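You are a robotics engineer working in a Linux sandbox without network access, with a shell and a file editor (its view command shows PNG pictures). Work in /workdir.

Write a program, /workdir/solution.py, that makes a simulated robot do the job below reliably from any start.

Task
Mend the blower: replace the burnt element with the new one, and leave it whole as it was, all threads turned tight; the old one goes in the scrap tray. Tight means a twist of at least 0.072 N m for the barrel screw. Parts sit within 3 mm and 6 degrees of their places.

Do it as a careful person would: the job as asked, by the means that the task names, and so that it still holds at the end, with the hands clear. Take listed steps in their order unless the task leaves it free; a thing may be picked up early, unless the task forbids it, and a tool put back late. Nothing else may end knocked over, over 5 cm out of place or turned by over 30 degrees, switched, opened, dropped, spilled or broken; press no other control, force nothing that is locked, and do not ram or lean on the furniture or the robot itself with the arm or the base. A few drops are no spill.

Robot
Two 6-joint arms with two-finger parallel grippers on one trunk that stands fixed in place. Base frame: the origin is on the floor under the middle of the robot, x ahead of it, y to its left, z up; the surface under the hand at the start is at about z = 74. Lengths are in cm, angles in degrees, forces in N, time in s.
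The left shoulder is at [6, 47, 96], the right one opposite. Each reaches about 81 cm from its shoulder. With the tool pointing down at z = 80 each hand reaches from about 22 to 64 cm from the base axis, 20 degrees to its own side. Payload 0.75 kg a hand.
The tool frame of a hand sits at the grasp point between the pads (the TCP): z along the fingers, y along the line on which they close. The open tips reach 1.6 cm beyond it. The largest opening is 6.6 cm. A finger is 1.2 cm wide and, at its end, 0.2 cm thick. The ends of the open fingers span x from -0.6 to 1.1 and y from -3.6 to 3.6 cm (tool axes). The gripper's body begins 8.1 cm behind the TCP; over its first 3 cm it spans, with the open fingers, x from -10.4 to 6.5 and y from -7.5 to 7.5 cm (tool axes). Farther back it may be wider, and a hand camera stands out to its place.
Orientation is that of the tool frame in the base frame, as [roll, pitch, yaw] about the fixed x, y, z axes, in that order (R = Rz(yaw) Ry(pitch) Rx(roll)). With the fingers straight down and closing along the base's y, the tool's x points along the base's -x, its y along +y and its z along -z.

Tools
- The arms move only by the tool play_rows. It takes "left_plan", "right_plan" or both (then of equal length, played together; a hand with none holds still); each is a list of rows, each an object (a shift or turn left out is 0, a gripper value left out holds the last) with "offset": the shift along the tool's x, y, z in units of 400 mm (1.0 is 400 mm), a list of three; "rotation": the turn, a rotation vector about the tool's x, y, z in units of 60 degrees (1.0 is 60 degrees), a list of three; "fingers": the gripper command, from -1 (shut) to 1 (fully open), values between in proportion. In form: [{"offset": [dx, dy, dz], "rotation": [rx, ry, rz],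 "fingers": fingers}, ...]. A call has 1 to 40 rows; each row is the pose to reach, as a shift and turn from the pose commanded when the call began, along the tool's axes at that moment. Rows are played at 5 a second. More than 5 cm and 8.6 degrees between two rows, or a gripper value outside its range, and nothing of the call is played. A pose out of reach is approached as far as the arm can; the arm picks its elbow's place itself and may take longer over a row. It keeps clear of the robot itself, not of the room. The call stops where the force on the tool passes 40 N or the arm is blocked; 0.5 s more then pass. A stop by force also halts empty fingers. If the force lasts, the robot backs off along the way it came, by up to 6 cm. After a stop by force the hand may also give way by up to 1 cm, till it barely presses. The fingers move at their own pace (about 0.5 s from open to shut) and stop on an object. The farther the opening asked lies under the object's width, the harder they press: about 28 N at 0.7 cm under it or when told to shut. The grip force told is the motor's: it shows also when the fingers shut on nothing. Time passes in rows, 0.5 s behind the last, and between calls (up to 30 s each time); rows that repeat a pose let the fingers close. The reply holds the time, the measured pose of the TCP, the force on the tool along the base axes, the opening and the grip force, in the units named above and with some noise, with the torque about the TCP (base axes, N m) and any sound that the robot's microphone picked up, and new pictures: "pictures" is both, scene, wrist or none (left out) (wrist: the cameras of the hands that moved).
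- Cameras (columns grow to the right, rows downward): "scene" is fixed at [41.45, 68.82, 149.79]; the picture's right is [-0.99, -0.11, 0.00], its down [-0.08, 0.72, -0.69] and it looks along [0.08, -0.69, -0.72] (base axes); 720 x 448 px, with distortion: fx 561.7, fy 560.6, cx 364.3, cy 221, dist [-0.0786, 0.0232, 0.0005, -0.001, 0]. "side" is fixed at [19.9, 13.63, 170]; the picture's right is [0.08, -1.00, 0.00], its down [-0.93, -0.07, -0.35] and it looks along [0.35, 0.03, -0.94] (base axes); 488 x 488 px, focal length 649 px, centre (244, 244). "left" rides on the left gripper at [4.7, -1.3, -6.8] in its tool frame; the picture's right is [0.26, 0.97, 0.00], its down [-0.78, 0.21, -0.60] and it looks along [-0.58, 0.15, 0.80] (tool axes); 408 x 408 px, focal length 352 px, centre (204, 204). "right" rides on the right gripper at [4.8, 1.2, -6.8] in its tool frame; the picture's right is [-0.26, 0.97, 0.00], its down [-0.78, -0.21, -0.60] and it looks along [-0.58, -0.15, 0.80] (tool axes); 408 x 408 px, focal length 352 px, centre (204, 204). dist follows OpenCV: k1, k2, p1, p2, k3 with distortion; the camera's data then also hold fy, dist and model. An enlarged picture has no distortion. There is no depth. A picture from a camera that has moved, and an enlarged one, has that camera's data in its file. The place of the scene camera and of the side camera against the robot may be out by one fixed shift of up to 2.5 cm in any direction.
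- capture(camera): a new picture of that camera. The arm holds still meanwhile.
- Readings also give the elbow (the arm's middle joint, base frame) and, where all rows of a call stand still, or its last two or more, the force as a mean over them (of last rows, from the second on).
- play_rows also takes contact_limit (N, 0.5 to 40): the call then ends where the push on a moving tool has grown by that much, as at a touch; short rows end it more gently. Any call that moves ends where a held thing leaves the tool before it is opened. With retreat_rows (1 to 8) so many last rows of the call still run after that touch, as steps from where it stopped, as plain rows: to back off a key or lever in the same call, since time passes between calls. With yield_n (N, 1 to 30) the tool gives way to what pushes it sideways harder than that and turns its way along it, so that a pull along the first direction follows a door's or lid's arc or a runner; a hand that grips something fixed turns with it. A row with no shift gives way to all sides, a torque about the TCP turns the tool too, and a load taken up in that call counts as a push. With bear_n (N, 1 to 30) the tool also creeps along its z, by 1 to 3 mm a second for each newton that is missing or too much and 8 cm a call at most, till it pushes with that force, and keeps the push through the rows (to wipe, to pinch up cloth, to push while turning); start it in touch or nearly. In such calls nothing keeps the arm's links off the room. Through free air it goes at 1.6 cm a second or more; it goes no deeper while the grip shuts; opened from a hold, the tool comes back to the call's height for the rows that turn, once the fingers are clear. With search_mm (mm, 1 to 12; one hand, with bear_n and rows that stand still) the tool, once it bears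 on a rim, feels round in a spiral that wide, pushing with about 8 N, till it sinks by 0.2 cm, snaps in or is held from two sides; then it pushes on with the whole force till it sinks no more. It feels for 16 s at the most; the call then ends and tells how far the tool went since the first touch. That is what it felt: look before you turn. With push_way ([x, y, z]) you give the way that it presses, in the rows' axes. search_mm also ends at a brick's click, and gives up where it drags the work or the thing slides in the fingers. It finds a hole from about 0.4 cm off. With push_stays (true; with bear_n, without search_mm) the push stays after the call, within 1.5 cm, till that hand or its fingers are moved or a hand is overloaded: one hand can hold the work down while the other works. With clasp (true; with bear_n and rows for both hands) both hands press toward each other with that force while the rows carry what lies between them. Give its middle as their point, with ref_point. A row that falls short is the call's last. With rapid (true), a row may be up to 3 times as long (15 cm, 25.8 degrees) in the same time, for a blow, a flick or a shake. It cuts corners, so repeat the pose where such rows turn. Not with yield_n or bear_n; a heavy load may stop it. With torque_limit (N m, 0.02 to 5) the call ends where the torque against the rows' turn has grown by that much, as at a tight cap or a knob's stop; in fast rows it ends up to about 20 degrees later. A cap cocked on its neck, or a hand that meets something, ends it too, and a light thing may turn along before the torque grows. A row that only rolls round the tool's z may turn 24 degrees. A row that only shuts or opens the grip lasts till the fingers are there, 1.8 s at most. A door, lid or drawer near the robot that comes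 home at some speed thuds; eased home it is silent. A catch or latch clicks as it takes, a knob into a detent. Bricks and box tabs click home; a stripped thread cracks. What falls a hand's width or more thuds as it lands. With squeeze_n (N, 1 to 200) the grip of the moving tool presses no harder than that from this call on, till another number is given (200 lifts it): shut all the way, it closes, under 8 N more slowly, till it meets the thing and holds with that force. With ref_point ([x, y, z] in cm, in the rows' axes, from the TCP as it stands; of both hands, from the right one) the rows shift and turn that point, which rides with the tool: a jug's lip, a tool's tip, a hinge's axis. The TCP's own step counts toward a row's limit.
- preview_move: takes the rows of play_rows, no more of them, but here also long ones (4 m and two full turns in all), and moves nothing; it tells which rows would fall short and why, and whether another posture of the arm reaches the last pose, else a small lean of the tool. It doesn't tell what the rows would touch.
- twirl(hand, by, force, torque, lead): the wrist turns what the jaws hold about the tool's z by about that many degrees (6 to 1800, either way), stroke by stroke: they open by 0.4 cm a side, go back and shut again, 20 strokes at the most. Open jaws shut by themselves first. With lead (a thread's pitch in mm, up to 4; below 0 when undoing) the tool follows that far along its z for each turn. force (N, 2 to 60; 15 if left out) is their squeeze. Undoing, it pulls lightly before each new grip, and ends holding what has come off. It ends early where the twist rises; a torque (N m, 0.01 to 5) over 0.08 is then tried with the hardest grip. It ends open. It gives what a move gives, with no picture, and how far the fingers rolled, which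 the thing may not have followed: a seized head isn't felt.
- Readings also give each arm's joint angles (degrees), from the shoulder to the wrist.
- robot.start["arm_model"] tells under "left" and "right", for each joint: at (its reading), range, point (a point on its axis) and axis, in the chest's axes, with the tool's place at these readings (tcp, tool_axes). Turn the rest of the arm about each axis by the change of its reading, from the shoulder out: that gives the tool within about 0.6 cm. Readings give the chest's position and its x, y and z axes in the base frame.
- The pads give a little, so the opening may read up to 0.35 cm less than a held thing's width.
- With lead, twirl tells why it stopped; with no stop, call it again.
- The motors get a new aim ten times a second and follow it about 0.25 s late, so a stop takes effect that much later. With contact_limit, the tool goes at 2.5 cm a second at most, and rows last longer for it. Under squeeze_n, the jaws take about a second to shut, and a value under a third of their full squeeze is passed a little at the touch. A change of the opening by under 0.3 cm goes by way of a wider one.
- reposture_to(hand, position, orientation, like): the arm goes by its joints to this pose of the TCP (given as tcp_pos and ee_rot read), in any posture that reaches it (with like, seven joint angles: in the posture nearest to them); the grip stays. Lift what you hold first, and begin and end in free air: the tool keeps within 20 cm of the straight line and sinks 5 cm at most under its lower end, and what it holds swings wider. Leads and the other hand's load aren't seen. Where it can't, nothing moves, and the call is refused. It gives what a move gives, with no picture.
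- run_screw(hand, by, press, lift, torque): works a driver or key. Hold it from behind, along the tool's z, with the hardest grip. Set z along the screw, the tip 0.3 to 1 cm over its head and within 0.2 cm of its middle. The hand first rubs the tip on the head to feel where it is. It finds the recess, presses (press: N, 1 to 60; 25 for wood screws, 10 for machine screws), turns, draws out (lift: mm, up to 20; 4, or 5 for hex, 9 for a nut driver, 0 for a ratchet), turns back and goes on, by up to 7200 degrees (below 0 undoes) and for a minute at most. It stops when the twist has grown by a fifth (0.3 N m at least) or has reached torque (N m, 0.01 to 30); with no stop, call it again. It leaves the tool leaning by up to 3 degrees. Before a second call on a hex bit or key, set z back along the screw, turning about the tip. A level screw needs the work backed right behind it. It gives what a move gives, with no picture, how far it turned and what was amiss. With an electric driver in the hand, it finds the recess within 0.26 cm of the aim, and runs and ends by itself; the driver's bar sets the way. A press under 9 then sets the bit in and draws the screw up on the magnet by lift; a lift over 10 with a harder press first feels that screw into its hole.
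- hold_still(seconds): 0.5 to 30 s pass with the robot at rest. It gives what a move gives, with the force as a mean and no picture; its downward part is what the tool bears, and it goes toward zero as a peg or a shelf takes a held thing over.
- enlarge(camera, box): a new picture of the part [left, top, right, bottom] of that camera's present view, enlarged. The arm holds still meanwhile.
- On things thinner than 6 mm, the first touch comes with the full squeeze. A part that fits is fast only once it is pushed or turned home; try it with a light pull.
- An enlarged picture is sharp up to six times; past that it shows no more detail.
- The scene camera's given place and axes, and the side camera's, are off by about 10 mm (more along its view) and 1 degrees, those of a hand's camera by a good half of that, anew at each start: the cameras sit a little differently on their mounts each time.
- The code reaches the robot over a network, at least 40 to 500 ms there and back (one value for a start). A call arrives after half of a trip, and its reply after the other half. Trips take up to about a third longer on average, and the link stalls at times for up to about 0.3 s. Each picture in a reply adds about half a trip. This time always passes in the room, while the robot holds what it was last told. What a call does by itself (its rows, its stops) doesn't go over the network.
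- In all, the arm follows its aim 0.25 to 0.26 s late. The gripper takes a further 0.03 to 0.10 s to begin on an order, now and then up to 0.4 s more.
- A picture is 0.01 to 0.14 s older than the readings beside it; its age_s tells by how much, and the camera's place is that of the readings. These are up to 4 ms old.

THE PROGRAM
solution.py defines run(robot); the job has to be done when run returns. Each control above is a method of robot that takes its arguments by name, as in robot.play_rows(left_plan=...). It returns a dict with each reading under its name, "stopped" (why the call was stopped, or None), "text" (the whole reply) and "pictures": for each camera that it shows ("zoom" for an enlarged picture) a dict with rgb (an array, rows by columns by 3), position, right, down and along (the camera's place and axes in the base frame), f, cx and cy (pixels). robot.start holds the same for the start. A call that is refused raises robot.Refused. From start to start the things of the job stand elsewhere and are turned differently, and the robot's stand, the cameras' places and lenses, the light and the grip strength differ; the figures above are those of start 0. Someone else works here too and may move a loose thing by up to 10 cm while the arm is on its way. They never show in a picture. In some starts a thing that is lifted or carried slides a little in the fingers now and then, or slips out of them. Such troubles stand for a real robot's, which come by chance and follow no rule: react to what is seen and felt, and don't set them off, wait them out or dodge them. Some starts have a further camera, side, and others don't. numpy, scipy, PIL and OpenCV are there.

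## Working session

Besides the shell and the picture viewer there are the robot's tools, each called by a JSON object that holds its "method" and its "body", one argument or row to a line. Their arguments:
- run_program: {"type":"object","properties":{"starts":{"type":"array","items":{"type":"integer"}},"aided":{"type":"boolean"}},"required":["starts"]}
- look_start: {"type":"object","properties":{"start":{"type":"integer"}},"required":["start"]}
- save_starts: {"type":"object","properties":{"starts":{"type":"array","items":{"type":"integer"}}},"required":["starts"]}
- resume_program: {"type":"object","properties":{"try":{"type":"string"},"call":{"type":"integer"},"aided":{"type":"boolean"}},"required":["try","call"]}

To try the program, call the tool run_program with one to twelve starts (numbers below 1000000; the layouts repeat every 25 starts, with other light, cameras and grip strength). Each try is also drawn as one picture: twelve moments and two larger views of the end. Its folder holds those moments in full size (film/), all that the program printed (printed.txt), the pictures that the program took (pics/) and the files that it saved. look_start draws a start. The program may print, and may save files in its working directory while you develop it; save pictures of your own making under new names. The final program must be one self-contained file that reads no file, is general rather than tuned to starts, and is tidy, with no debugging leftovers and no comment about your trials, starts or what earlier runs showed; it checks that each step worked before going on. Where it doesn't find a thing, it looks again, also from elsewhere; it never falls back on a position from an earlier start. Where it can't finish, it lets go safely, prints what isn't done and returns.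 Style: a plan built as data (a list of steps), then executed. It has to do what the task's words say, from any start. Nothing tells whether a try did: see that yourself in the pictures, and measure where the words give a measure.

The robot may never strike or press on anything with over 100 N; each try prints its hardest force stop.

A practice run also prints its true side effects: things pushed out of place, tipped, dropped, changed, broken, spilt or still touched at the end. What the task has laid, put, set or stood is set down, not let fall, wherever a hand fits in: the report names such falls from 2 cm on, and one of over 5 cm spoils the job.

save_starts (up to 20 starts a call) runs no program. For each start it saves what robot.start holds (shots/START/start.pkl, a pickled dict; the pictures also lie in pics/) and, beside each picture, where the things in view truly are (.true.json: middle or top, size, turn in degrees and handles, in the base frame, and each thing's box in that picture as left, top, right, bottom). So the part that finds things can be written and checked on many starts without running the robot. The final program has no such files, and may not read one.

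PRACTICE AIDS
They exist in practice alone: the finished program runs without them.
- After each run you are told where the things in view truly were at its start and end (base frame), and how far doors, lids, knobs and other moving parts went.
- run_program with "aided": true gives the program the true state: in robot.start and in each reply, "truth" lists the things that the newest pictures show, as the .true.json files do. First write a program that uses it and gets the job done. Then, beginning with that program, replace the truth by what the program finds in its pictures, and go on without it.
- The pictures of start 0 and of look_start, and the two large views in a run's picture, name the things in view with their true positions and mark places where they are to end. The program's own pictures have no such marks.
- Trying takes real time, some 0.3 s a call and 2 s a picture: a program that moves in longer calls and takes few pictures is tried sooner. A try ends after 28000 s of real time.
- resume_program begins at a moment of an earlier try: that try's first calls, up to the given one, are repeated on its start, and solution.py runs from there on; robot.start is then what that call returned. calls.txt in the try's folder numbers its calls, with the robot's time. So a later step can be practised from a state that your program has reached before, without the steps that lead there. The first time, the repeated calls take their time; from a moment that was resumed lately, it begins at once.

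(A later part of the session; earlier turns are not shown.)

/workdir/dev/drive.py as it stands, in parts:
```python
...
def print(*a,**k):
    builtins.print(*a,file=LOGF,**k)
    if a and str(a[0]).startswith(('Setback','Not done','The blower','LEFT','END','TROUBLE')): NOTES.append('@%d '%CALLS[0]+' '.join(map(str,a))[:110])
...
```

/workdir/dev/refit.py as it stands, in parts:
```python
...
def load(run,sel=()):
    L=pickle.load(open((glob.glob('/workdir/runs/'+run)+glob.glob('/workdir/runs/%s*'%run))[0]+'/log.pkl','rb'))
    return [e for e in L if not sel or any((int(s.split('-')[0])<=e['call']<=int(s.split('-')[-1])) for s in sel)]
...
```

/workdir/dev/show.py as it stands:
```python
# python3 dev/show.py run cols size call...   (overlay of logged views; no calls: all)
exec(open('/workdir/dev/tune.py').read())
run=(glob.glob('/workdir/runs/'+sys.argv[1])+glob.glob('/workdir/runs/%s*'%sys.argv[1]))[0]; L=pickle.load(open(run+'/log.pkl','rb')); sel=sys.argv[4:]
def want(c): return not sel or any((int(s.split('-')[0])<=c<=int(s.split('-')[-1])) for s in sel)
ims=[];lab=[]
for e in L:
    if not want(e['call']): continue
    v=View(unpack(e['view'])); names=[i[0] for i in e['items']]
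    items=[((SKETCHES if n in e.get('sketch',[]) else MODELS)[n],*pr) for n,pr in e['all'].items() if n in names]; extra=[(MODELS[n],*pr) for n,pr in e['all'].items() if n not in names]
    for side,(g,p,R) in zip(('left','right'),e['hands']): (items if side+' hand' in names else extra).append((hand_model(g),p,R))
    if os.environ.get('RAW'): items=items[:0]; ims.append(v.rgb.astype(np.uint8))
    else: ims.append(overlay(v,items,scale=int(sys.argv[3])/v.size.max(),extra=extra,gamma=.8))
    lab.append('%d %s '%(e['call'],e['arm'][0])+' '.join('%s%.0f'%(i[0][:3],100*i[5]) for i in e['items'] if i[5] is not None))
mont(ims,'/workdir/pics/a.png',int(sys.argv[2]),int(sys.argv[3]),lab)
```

```bash
cd /workdir; cat > dev/t_q.py <<'E'
import pickle,sys,numpy as np
np.set_printoptions(precision=2,suppress=True,linewidth=220)
P=pickle.load(open('/workdir/runs/%s/plays.pkl'%sys.argv[1],'rb')); a,b=int(sys.argv[2]),int(sys.argv[3])
for c,side,q0,s0,goal,n,free,_,q1,s1 in P:
    if a<=c<=b: print(c,side[0],n,'F' if free else 'L','q',q1,'miss',goal-q1,'state',s1)
E
python3 dev/t_q.py 075_start79 676 692; echo; python3 dev/t_q.py 075_start79 716 735; echo;  python3 dev/t_q.py 075_start80 645 656;  echo;  python3 dev/t_q.py 075_start86 965 980
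```

```text
676 r 14 F q [  51.73   52.19   44.3   -10.3    80.99 -116.4 ] miss [-0.08  0.23 -0.6  -0.04  0.41 -0.29] state [ 0.83 -0.92  0.42 -1.1  -0.18 -1.61]
680 r 18 F q [51.74 54.39 38.95 -5.51 85.15 -3.32] miss [ 0.06 -0.19  0.07 -0.31  0.25  0.22] state [ 1.12  0.94 -0.93  0.21  1.48  1.46]
681 r 18 F q [ 51.82  57.06  32.48  -1.1   90.51 110.38] miss [ 0.06 -0.56  1.02 -0.03 -0.68  0.13] state [ 1.13  0.82 -0.02  0.93 -0.34  1.29]
683 r 5 F q [ 51.77  62.26  38.1   -1.32  80.23 110.43] miss [-0.03  0.37 -0.37  0.09  0.04 -0.16] state [-1.06  1.12  0.64 -0.77 -0.91 -1.34]
686 r 2 F q [ 51.68  64.34  37.47  -1.32  78.51 110.4 ] miss [ 0.12  0.82  0.03 -0.05 -0.57 -0.07] state [ 1.24  1.26 -0.97 -1.12 -2.13  0.85]
687 r 1 F q [ 51.66  64.18  37.77  -1.37  77.88 110.2 ] miss [ 0.12  1.   -0.31  0.05  0.1   0.2 ] state [ 1.5   1.64 -0.2   0.41 -0.6   0.47]
688 r 1 F q [ 51.69  64.16  37.79  -1.42  77.82 110.22] miss [ 0.11  0.87 -0.02  0.05 -0.1  -0.02] state [ 1.44  1.56 -0.06  0.45 -1.39 -0.14]
689 r 1 F q [ 51.71  64.3   37.5   -1.51  78.1  110.19] miss [ 0.11  0.68  0.29  0.09 -0.28  0.03] state [ 1.42  1.43  0.17  0.03 -0.71  0.23]
690 r 1 F q [ 51.71  64.25  37.62  -1.5   78.01 110.19] miss [ 0.07  0.87 -0.02  0.19 -0.14 -0.  ] state [ 1.28  1.55  0.97  1.95 -1.56 -0.  ]
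691 r 1 F q [ 51.71  64.27  37.58  -1.51  78.01 110.18] miss [ 0.08  0.84  0.03  0.19 -0.16  0.  ] state [ 1.31  1.54  0.11  1.96 -1.65  0.02]

716 r 2 F q [ 50.2   64.94  37.02  -1.61  80.01 108.6 ] miss [-0.04  0.29  0.47 -0.07 -0.37  0.02] state [-1.08  1.09  1.45  0.52 -1.74 -0.96]
717 r 1 F q [ 50.33  64.63  38.04  -1.6   79.13 108.87] miss [-0.19  0.72 -0.77 -0.01  0.69 -0.27] state [-1.77  1.46 -0.49 -0.11  1.72 -0.76]
718 r 1 F q [ 50.35  65.21  37.01  -1.57  80.   108.62] miss [-0.22 -0.18  0.89 -0.03 -0.73 -0.03] state [-1.86  0.89  0.74 -0.26 -1.86 -1.12]
719 r 1 F q [ 50.35  64.8   37.92  -1.57  79.24 108.58] miss [-0.23  0.57 -0.7  -0.    0.62  0.04] state [-1.91  1.36 -0.37 -0.01  1.43  0.31]
720 r 1 F q [ 50.35  64.79  37.93  -1.56  79.24 108.58] miss [-0.23  0.24 -0.01 -0.   -0.01 -0.  ] state [-1.94  1.15 -0.02 -0.02 -0.04 -0.02]
721 r 1 F q [ 50.35  64.78  37.99  -1.57  79.2  108.48] miss [-0.24  0.25 -0.06  0.    0.04  0.1 ] state [-1.94  1.16 -0.18  0.01  0.27  0.02]
722 r 1 F q [ 50.34  64.81  37.92  -1.51  79.23 108.42] miss [-0.22  0.26 -0.09 -0.06  0.11  0.06] state [-1.89  1.17 -1.17 -0.48  1.44  0.45]
723 r 1 F q [ 50.33  64.78  37.99  -1.51  79.2  108.41] miss [-0.24  0.31 -0.19  0.    0.17  0.  ] state [-1.94  1.2  -1.37  0.02  1.66  0.01]
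724 r 1 F q [ 50.31  64.69  38.15  -1.49  79.05 108.4 ] miss [-0.21  0.38 -0.32 -0.02  0.29  0.02] state [-1.83  1.24 -1.63 -0.19  2.15  0.11]
726 r 1 F q [ 50.31  64.69  38.16  -1.48  79.06 108.6 ] miss [-0.17  0.35 -0.31 -0.2   0.24  0.04] state [-1.68  1.22 -1.61 -2.    1.94  1.19]
727 r 1 F q [ 50.31  64.65  38.25  -1.48  78.98 108.6 ] miss [-0.17  0.39 -0.4  -0.19  0.31 -0.  ] state [-1.69  1.25 -1.78 -1.94  2.23 -0.  ]
728 r 1 F q [ 50.37  64.98  37.55  -1.61  79.57 108.49] miss [-0.23  0.02  0.35 -0.06 -0.33  0.11] state [-1.9   1.02 -0.31 -1.3  -0.29  0.09]
729 r 1 F q [ 50.39  64.96  37.62  -1.7   79.54 108.61] miss [-0.27  0.21 -0.06  0.09  0.03 -0.12] state [-2.08  1.13 -0.2   0.04  0.17 -0.12]
730 r 1 F q [ 50.39  64.99  37.56  -1.7   79.58 108.51] miss [-0.24  0.14  0.06  0.   -0.03  0.1 ] state [-1.96  1.09  0.18  0.01 -0.22  0.03]
731 r 1 F q [ 50.38  64.96  37.62  -1.67  79.51 108.5 ] miss [-0.23  0.21 -0.06 -0.03  0.06  0.01] state [-1.93  1.13 -0.21 -0.23  0.41  0.06]
732 r 1 F q [ 50.37  64.92  37.72  -1.67  79.37 108.5 ] miss [-0.23  0.21 -0.1   0.    0.15  0.  ] state [-1.93  1.14  0.21  0.02  0.17  0.02]
733 r 1 F q [ 50.38  64.97  37.62  -1.67  79.44 108.5 ] miss [-0.24  0.21 -0.05 -0.    0.09 -0.  ] state [-1.95  1.13 -1.11 -0.02  1.34 -0.01]

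645 l 9 F q [42.61 58.93 29.9   2.58 89.47  1.12] miss [ 0.03 -0.48  1.6   0.24 -0.87  0.34] state [-0.94  0.85  0.51  1.59 -2.69  1.72]
648 l 10 F q [40.47 58.09 31.8  11.31 84.51 58.91] miss [-0.1   0.47 -0.55  0.18  0.36 -0.05] state [-1.2  -0.85  0.47  1.44 -0.29  0.9 ]
652 l 5 F q [41.93 50.45 45.84  2.54 73.41 90.36] miss [-0.02 -0.09 -0.38  0.07  0.38  0.06] state [ 0.95 -1.03  0.64 -0.83 -0.25  1.13]
654 l 5 F q [40.43 57.58 40.48  1.78 67.3  89.96] miss [ 1.51  2.78  1.78  0.7  -0.39  0.54] state [ 2.32  1.88  0.69  0.75 -1.75  2.16]

965 r 1 F q [ 52.73  64.1   37.6   -0.52  76.29 128.91] miss [ 0.12  0.55  0.67 -0.12 -0.7   0.47] state [ 0.1   1.35  2.31 -0.19 -3.78  2.99]
966 r 1 F q [ 52.83  64.15  37.59  -0.63  76.11 129.02] miss [-0.01  0.61  0.46  0.11 -0.32  0.29] state [ 0.95  1.39  1.89  0.16 -2.26  2.26]
967 r 1 F q [ 52.84  63.98  37.91  -0.6   75.91 129.07] miss [-0.01  0.75  0.19 -0.03 -0.17  0.29] state [-0.07  1.48  1.37 -0.22 -1.67  2.23]
968 r 1 F q [ 52.83  63.99  37.92  -0.64  75.82 129.07] miss [ 0.01  0.66  0.36  0.03 -0.23  0.3 ] state [ 0.04  1.42  1.7   0.27 -1.9   2.27]
969 r 1 F q [ 52.82  63.59  38.7   -0.61  75.18 129.12] miss [ 0.01  1.04 -0.38 -0.02  0.37  0.25] state [ 0.1   1.66  0.26 -0.19  0.48  2.08]
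971 r 1 F q [ 52.81  63.58  38.72  -0.63  75.13 129.17] miss [ 0.    0.83 -0.03  0.01  0.05  0.18] state [ 0.01  1.53 -0.09  0.12  0.33  1.78]
972 r 1 F q [ 52.65  63.78  38.35  -0.17  75.45 129.18] miss [ 0.12  0.62  0.37 -0.23 -0.32 -0.01] state [-0.52  1.4   0.33 -0.15 -0.86 -0.09]
973 r 1 F q [ 52.74  63.48  38.93  -0.45  74.95 129.32] miss [ 0.01  1.04 -0.42  0.09  0.3  -0.13] state [ 1.05  1.66  0.18 -0.56  0.18 -0.17]
974 r 1 F q [ 52.75  63.48  38.94  -0.48  74.93 129.32] miss [-0.01  0.82 -0.01  0.03  0.02 -0.01] state [-0.06  1.52 -0.02  0.23  0.12 -0.06]
975 r 1 F q [ 52.73  63.66  38.6   -0.41  75.23 129.3 ] miss [ 0.02  0.65  0.34 -0.07 -0.3   0.02] state [ 0.13  1.41  0.25 -0.56 -0.8   0.15]
976 r 1 F q [ 52.75  63.75  38.42  -0.48  75.34 129.32] miss [-0.02  0.71  0.19  0.06 -0.11 -0.02] state [-0.13  1.45 -0.04  0.5  -0.04 -0.12]
977 r 1 F q [ 52.74  63.8   38.34  -0.49  75.33 129.32] miss [ 0.01  0.69  0.25  0.02 -0.16  0.  ] state [ 0.05  1.44  1.48  0.14 -1.61  0.01]
978 r 1 F q [ 52.76  64.01  37.9   -0.48  75.78 129.32] miss [ 0.04  0.62  0.44 -0.01 -0.44 -0.  ] state [ 1.15  1.39  0.46 -0.09 -1.34 -0.02]
```

```bash
cd /workdir; python3 dev/show.py 075_start79 4 400 666-735
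```

```text
(no output)
```

View /workdir/pics/a.png

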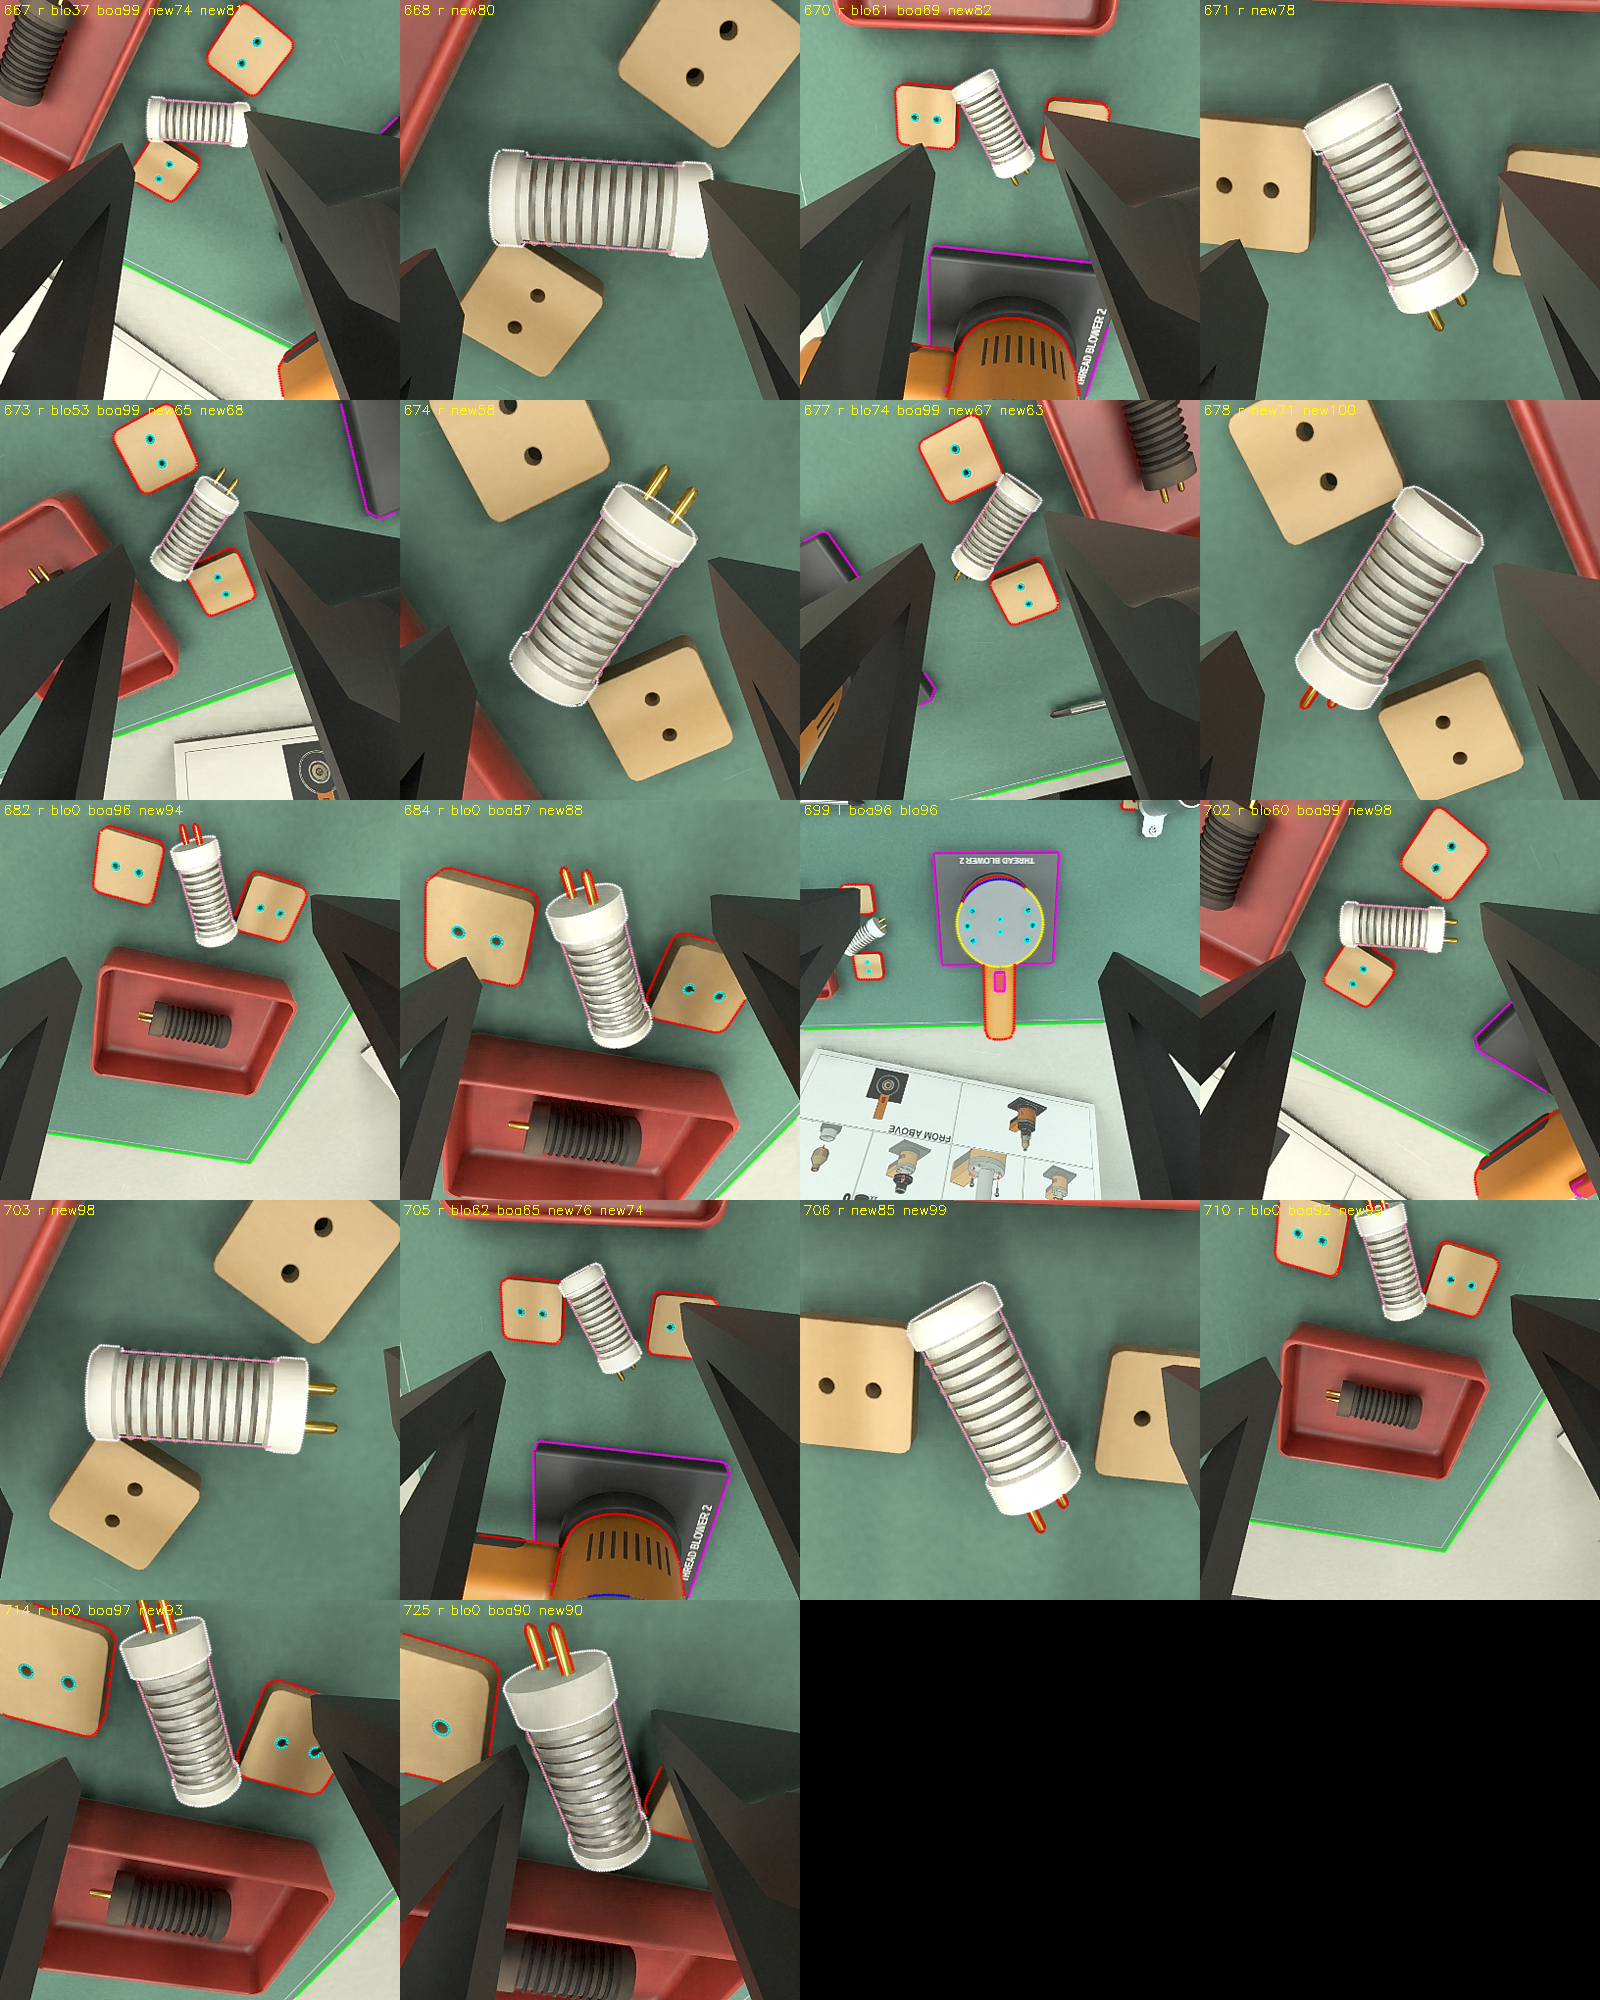

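```bash
cd /workdir; python3 dev/show.py 075_start80 6 300 589-656
```

```text
(no output)
```

View /workdir/pics/a.png

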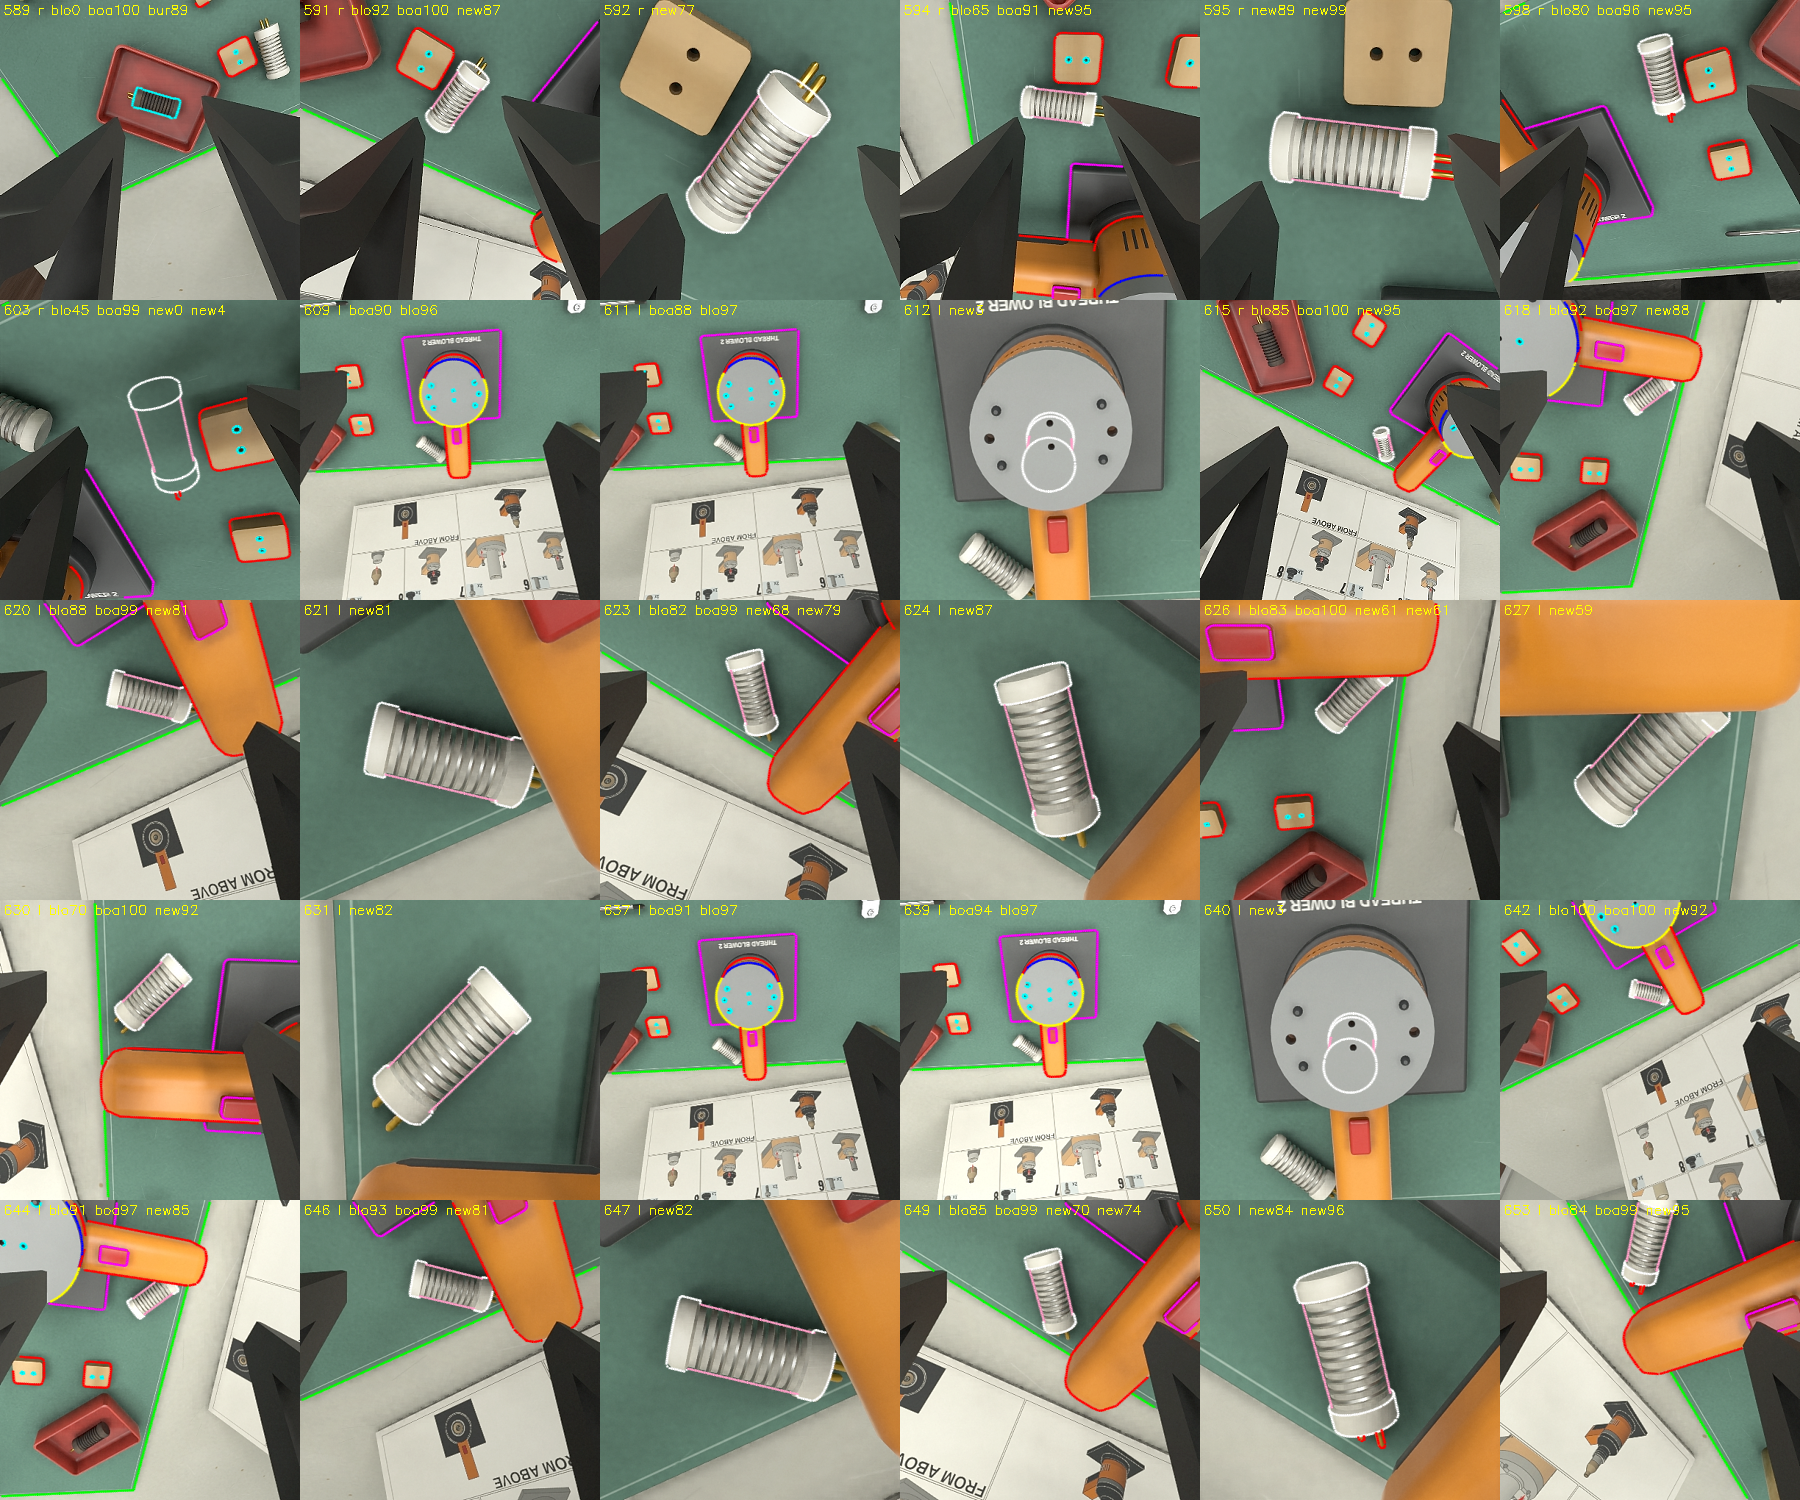

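```bash
cd /workdir; python3 dev/show.py 075_start78 6 300 578-660
```

```text
(no output)
```

View /workdir/pics/a.png

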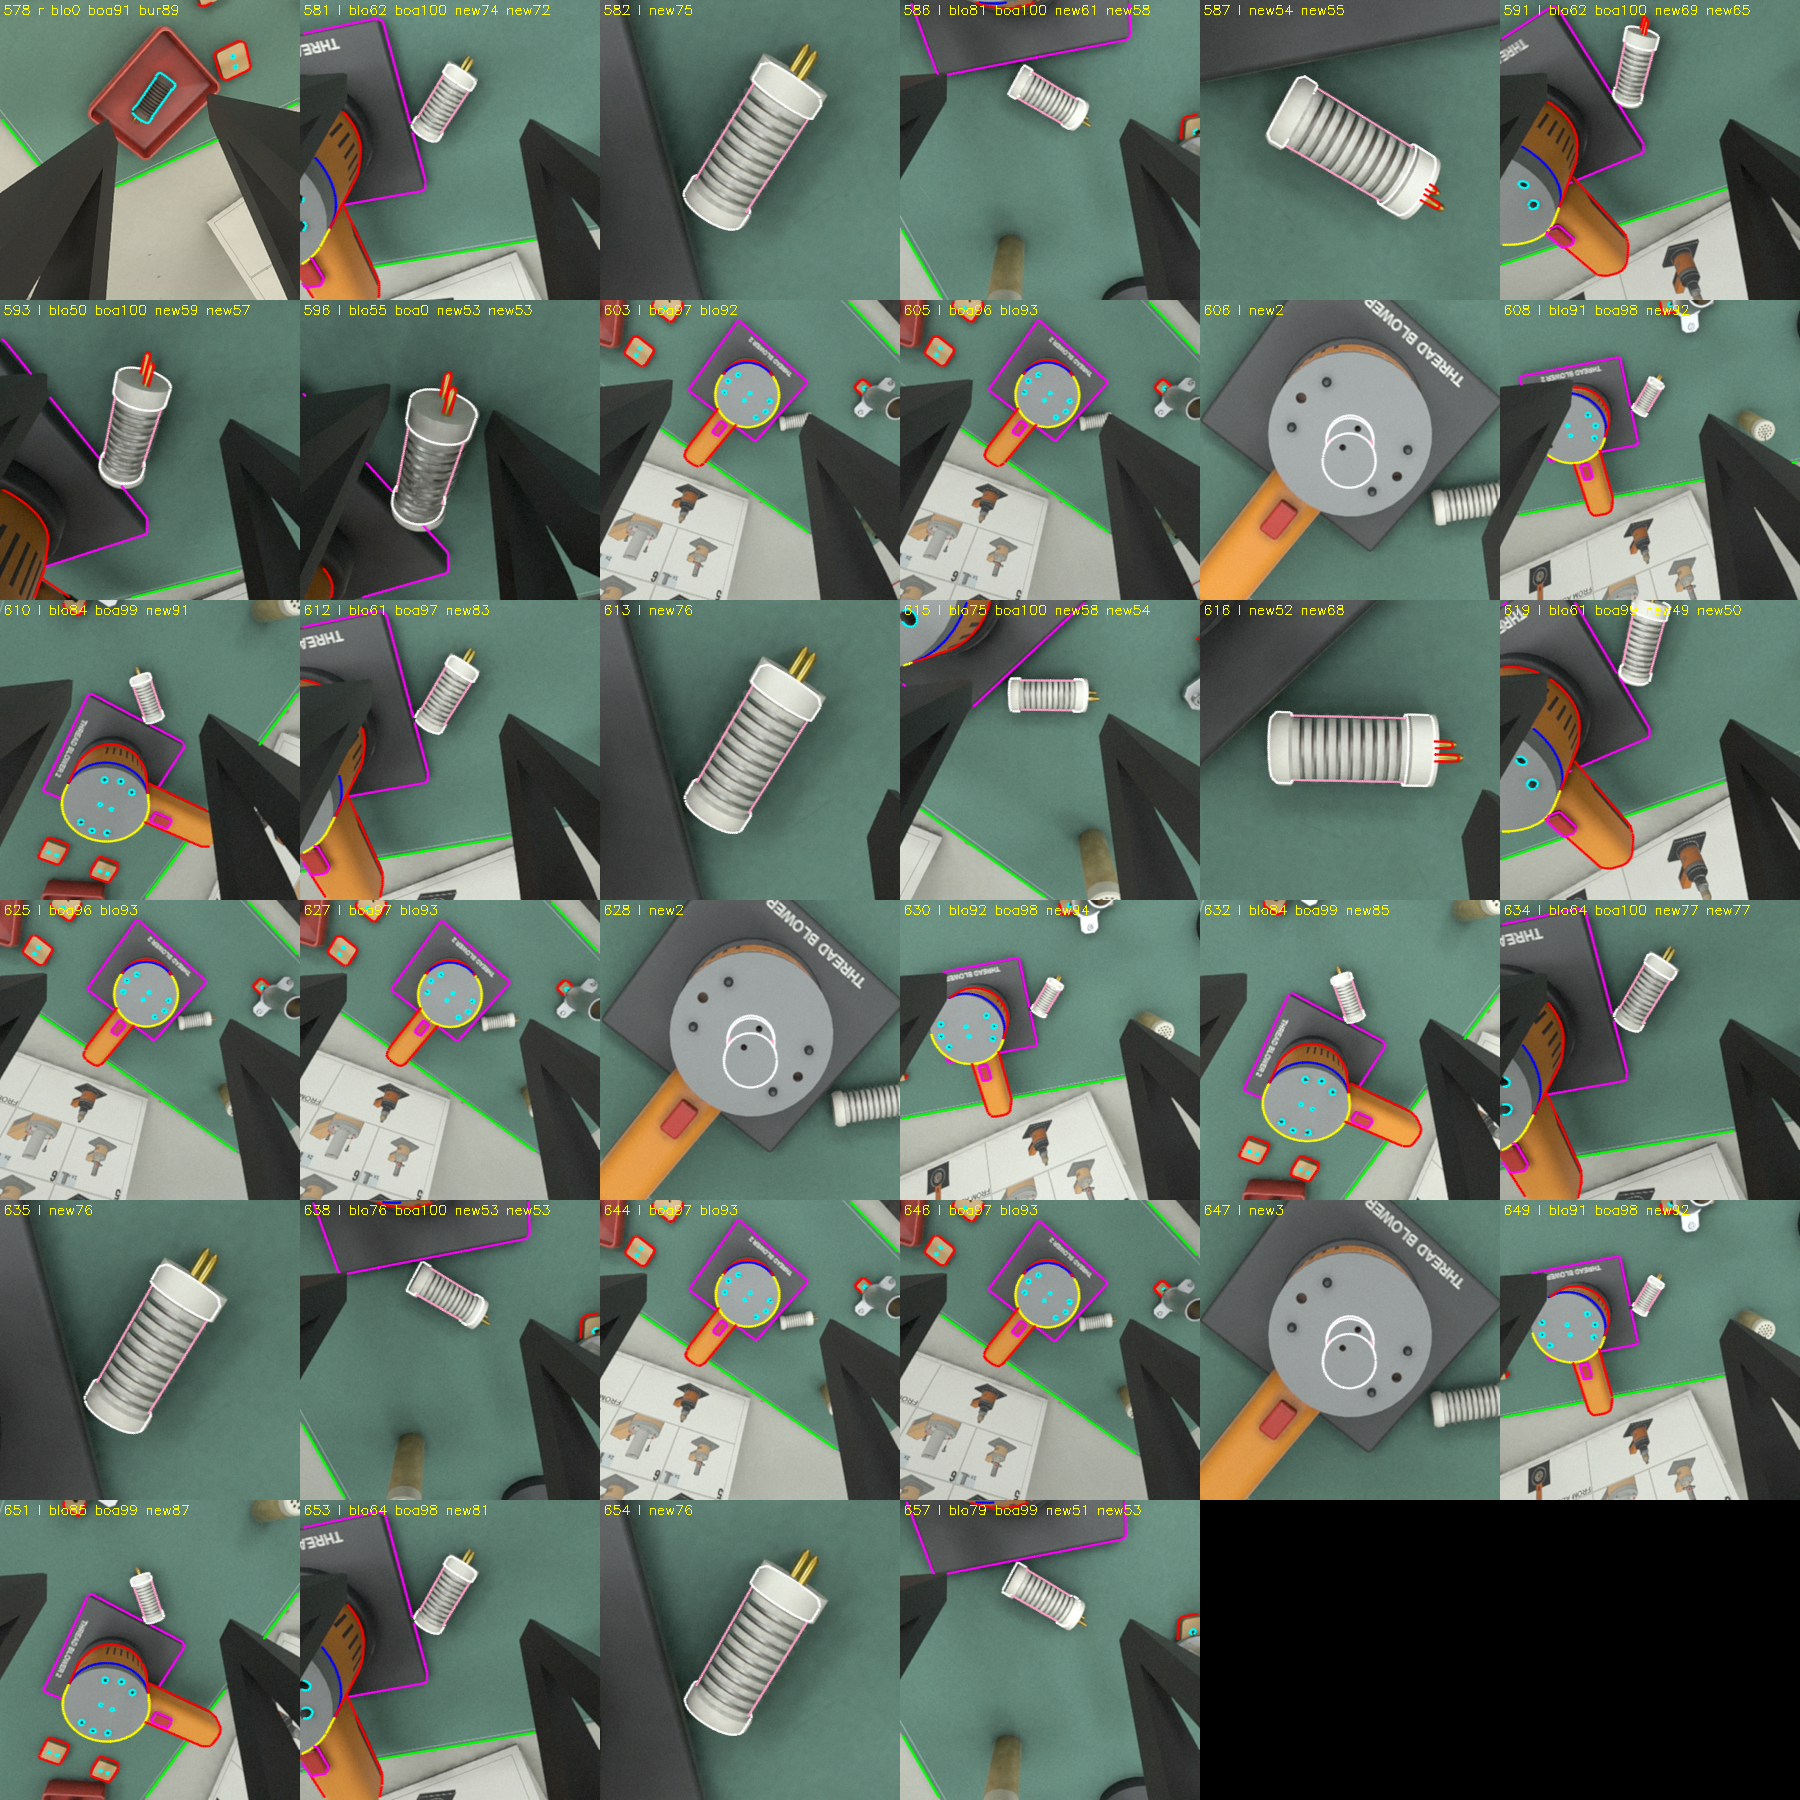

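```bash
cd /workdir; python3 dev/show.py 075_start78 3 600 582 586 587 616 638 596; cat dev/src/e_vision.py
```

```text
# ---------------------------------------------------------------- pictures

# The faces that may hide something. A dark edge does not show before a hand, either.
Screen = collections.namedtuple("Screen", "things hands")
NO_SCREEN = Screen(np.zeros((0, 4, 3)), np.zeros((0, 4, 3)))


class View:
    """One picture, and the fitting of a model's edges to it. Poses are in the camera's frame."""

    def __init__(self, picture):
        self.rgb = picture["rgb"].astype(np.float32)
        self.f = picture["f"]
        self.centre = vec(picture["cx"], picture["cy"]) - 0.5
        self.size = vec(*self.rgb.shape[1::-1])
        self.random = np.random.default_rng(0)
        self.slope_maps = {}

    def project(self, points):
        return self.centre + self.f * points[..., :2] / np.maximum(points[..., 2:], 0.5)

    def ray(self, pixels):
        flat = (np.asarray(pixels, float) - self.centre) / self.f
        return unit(np.concatenate([flat, np.ones(flat.shape[:-1] + (1,))], axis=-1))

    def within(self, pixels, border=0):
        return np.all((pixels > border) & (pixels < self.size - 1 - border), axis=-1)

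    def colours(self, pixels):
        flat = pixels.reshape(len(pixels), -1, 2).astype(np.float32)
        found = cv2.remap(self.rgb, flat, None, cv2.INTER_LINEAR, borderMode=cv2.BORDER_REPLICATE)
        return found.reshape(pixels.shape[:-1] + (3,))

    def patch(self, p, R, half):
        """The brightness on a square round the origin of a frame's xy plane, as if seen from straight above."""
        x, y = np.meshgrid(*[np.arange(-half, half + 0.01, 0.04)] * 2)
        return self.colours(self.project(np.dstack([x, y, 0 * x]) @ R.T + p)).mean(axis=2)

    def trace(self, model, p, R, screen, border=3, most=500):
        """Points along the model's visible edges: in its own frame, with their normals and tones."""
        eye = -R.T @ p
        ends, outward, tone = model.edges(eye)
        seen = ends @ R.T + p
        span = np.linalg.norm(seen[:, 1] - seen[:, 0], axis=1)
        pieces = np.ceil(span / 0.5).astype(int)
        edge = np.repeat(np.arange(len(ends)), pieces)
        rank = np.arange(len(edge)) - np.repeat(np.cumsum(pieces) - pieces, pieces)
        shares = (rank[:, None] + [0, 1]) / pieces[edge, None]
        parts = ends[edge, :1] + shares[..., None] * (ends[edge, 1:] - ends[edge, :1])
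        seen = parts @ R.T + p
        pixels = self.project(seen)
        way = pixels[:, 1] - pixels[:, 0]
        length = np.linalg.norm(way, axis=1) * (seen[..., 2].min(axis=1) > 1.5)
        length *= self.within(pixels[:, 0], -20) | self.within(pixels[:, 1], -20)
        run = np.r_[0, np.cumsum(length)]
        stations = np.arange(1, run[-1], max(2.5, run[-1] / most))
        part = np.searchsorted(run, stations) - 1
        share = ((stations - run[part]) / length[part])[:, None]
        local = parts[part, 0] * (1 - share) + parts[part, 1] * share
        points = local @ R.T + p
        normals = unit(way[part, ::-1] * [1, -1])
        out = self.project(points + 0.01 * unit(outward[edge[part]]) @ R.T) - self.project(points)
        normals *= np.where(np.sum(normals * out, axis=1) < 0, -1, 1)[:, None]
        front = model.solid & model.facing(eye)
        own = model.quads[front] @ R.T + p
        keep = self.within(self.project(points), border) & ~hidden(points, own)
        aside = np.c_[normals, np.zeros(len(points))] * points[:, 2:] * 3.5 / self.f
        for side in (-1, 1):
            keep[keep] = ~hidden((points + side * aside)[keep], np.concatenate(screen), 0.25)
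        tones = tone[edge[part]]
        dim = keep & np.isin(tones, (ANY, DARK, NOT_GREEN))
        keep[dim] = ~hidden(50 * (points + aside / 2)[dim], np.concatenate([screen.hands, own[model.dark[front]]]))
        return local[keep], normals[keep], tones[keep]

    def shifts(self, points, pivot):
        """How the points' pixels move with a shift of the model and a turn about the pivot."""
        x, y, z = points.T
        lens = self.f / z[:, None, None] * np.stack([np.c_[z / z, 0 * z, -x / z], np.c_[0 * z, z / z, -y / z]], 1)
        return np.concatenate([lens, np.radians(np.cross((points - pivot)[:, None], lens))], axis=2)

    def slopes(self, blur):
        if blur not in self.slope_maps:
            soft = cv2.GaussianBlur(self.rgb, (0, 0), blur) @ TONES.T
            self.slope_maps[blur] = np.stack(np.gradient(soft, axis=(1, 0)), axis=-1) * blur / 7
        return self.slope_maps[blur]

    def agreement(self, pixels, normals, tones, blur):
        """How well each of many placings of the same edge points lies on edges of the picture."""
        column, row = np.moveaxis(np.clip(pixels + 0.5, 0, self.size - 1).astype(int), -1, 0)
        slope = self.slopes(blur)[row, column, tones]
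        across = -np.sum(slope * normals, axis=-1)
        askew = np.abs(slope[..., 0] * normals[..., 1] - slope[..., 1] * normals[..., 0])
        strength = np.maximum(np.where(tones == ANY, 0.7 * np.abs(across), across) - 0.6 * askew, 0)
        return np.mean(strength / (1 + strength) * self.within(pixels), axis=-1)

    def search(self, model, p, R, spread, screen):
        """The shift and turn, among those that the spread allows, at which the model agrees best."""
        local, normals, tones = self.trace(model, p, R, screen, border=-20, most=220)
        if len(local) < 15:
            return np.zeros(6)
        points = local @ R.T + p
        root = np.linalg.cholesky(spread)
        J = self.shifts(points, p) @ root
        _, reach, modes = np.linalg.svd(J.reshape(-1, 6) / np.sqrt(len(points)), full_matrices=False)
        if reach[0] < 1:
            return np.zeros(6)
        J = (J @ modes.T).reshape(-1, 6).astype(np.float32)
        pixels = self.project(points).astype(np.float32)
        count = int(np.clip(60 * np.prod(np.maximum(reach / 2.5, 1)), 400, 6000))
        trials = 1.3 * self.random.standard_normal((count, 6))
        for blur in (3, 3, 2, 2, 1, 1) if reach[0] > 4 else (2, 1, 1):
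            placed = pixels + (trials.astype(np.float32) @ J.T).reshape(len(trials), -1, 2)
            score = self.agreement(placed, normals, tones, blur) - 0.002 * np.sum(trials ** 2, axis=1)
            best = trials[np.argsort(-score)[:30]]
            steps = np.minimum(0.9 * blur / np.maximum(reach, 1e-6), 0.5)
            trials = np.vstack([best, np.repeat(best, 20, axis=0) + steps * self.random.standard_normal((600, 6))])
        return root @ modes.T @ best[0]

    def scan(self, model, places, R):
        """How well the model agrees with the picture at each of these places, turned as given."""
        seen = self.within(self.project(places), 8) & (places[:, 2] > 3)
        scores = np.zeros(len(places))
        if not seen.any():
            return scores
        cells = (self.project(places) // 110) @ (1, 100)
        for cell in np.unique(cells[seen]):
            group = seen & (cells == cell)
            local, normals, tones = self.trace(model, places[group].mean(axis=0), R, NO_SCREEN, -500, 110)
            if len(local) >= 15:
                pixels = self.project((places[group, None] + local @ R.T).astype(np.float32))
                scores[group] = self.agreement(pixels, normals, tones, 3)
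        return scores

    def likeness(self, model, p, R, screen):
        """How well a model that is mostly in view agrees with the picture."""
        local, normals, tones = self.trace(model, p, R, screen)
        if len(local) < 15 + 0.55 * len(self.trace(model, p, R, NO_SCREEN, -500)[0]):
            return 0
        return self.agreement(self.project(local @ R.T + p), normals, tones, 2)

    def nearest_edges(self, pixels, normals, tones, reach):
        """How far along its normal each point's edge lies, and how strong it is."""
        steps = np.arange(-reach - 2, reach + 2.01, 0.5)
        line = pixels[:, None] + steps[:, None] * normals[:, None]
        tangents = normals[:, None, ::-1] * [1, -1]
        profile = sum(self.colours(line + k * tangents) for k in (-1, 0, 1)) / 3
        kernel = vec(1, 2.6, 3, 1.9, 0, -1.9, -3, -2.6, -1) / 19.7
        fall = np.lib.stride_tricks.sliding_window_view(profile, 9, axis=1) @ kernel
        steps = steps[4:-4]
        strength = np.where((tones == ANY)[:, None], np.linalg.norm(fall, axis=2),
                            np.einsum("nkc,nc->nk", fall, TONES[tones]))
        strength = np.where((tones == PALE)[:, None], np.maximum(strength, -0.5 * strength), strength)
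        before, peak, after = strength[:, :-2], strength[:, 1:-1], strength[:, 2:]
        merit = np.sqrt(np.clip(peak, 0, 40)) * np.exp(-(steps[1:-1] / reach) ** 2)
        merit *= (peak >= before) & (peak > after)
        best = np.arange(len(pixels)), merit.argmax(axis=1)
        bend = np.minimum(before[best] - 2 * peak[best] + after[best], -1e-6)
        return steps[1:-1][best[1]] + 0.25 * (before[best] - after[best]) / bend, peak[best] * (merit[best] > 0)

    def fit(self, model, p, R, spread, screen):
        """Fits a model that is expected at this pose, give or take the spread (a covariance).

        Returns its shift and turn, their covariance, the share of its edges found, and their number.
        """
        change, prior = self.search(model, p, R, spread, screen), np.linalg.inv(spread)
        for reach, retrace in ((5, True), (4, False), (3, True), (2.5, False), (2, False)):
            at, axes = p + change[:3], turn(change[3:]) @ R
            if retrace:
                traced = self.trace(model, at, axes, screen)
                local, normals, tones = (part[traced[2] != RAGGED] for part in traced)
                if len(local) < 15:
                    return np.zeros(6), spread, 0.0, 0
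            points = local @ axes.T + at
            noise = np.hypot(0.45, 0.012 * self.f / points[:, 2])
            miss, strength = self.nearest_edges(self.project(points), normals, tones, reach + np.median(noise))
            J = np.einsum("ni,nij->nj", normals, self.shifts(points, at))
            miss, start = np.where(strength > 0, miss, 99), change
            for _ in range(4):
                left = (miss - J @ (change - start)) / noise
                trust = np.clip((strength - 1.5) / 6, 0, 1) / (1 + (left / (0.6 * reach)) ** 2) ** 2
                weight = trust / noise ** 2 * min(0.35, 60 / len(points))
                information = prior + (J.T * weight) @ J
                change = np.linalg.solve(information, (J.T * weight) @ (miss + J @ start))
        found = (np.abs(left) < 2) & (strength > 3)
        return change, np.linalg.inv(information), float(found.mean()), len(points)
```

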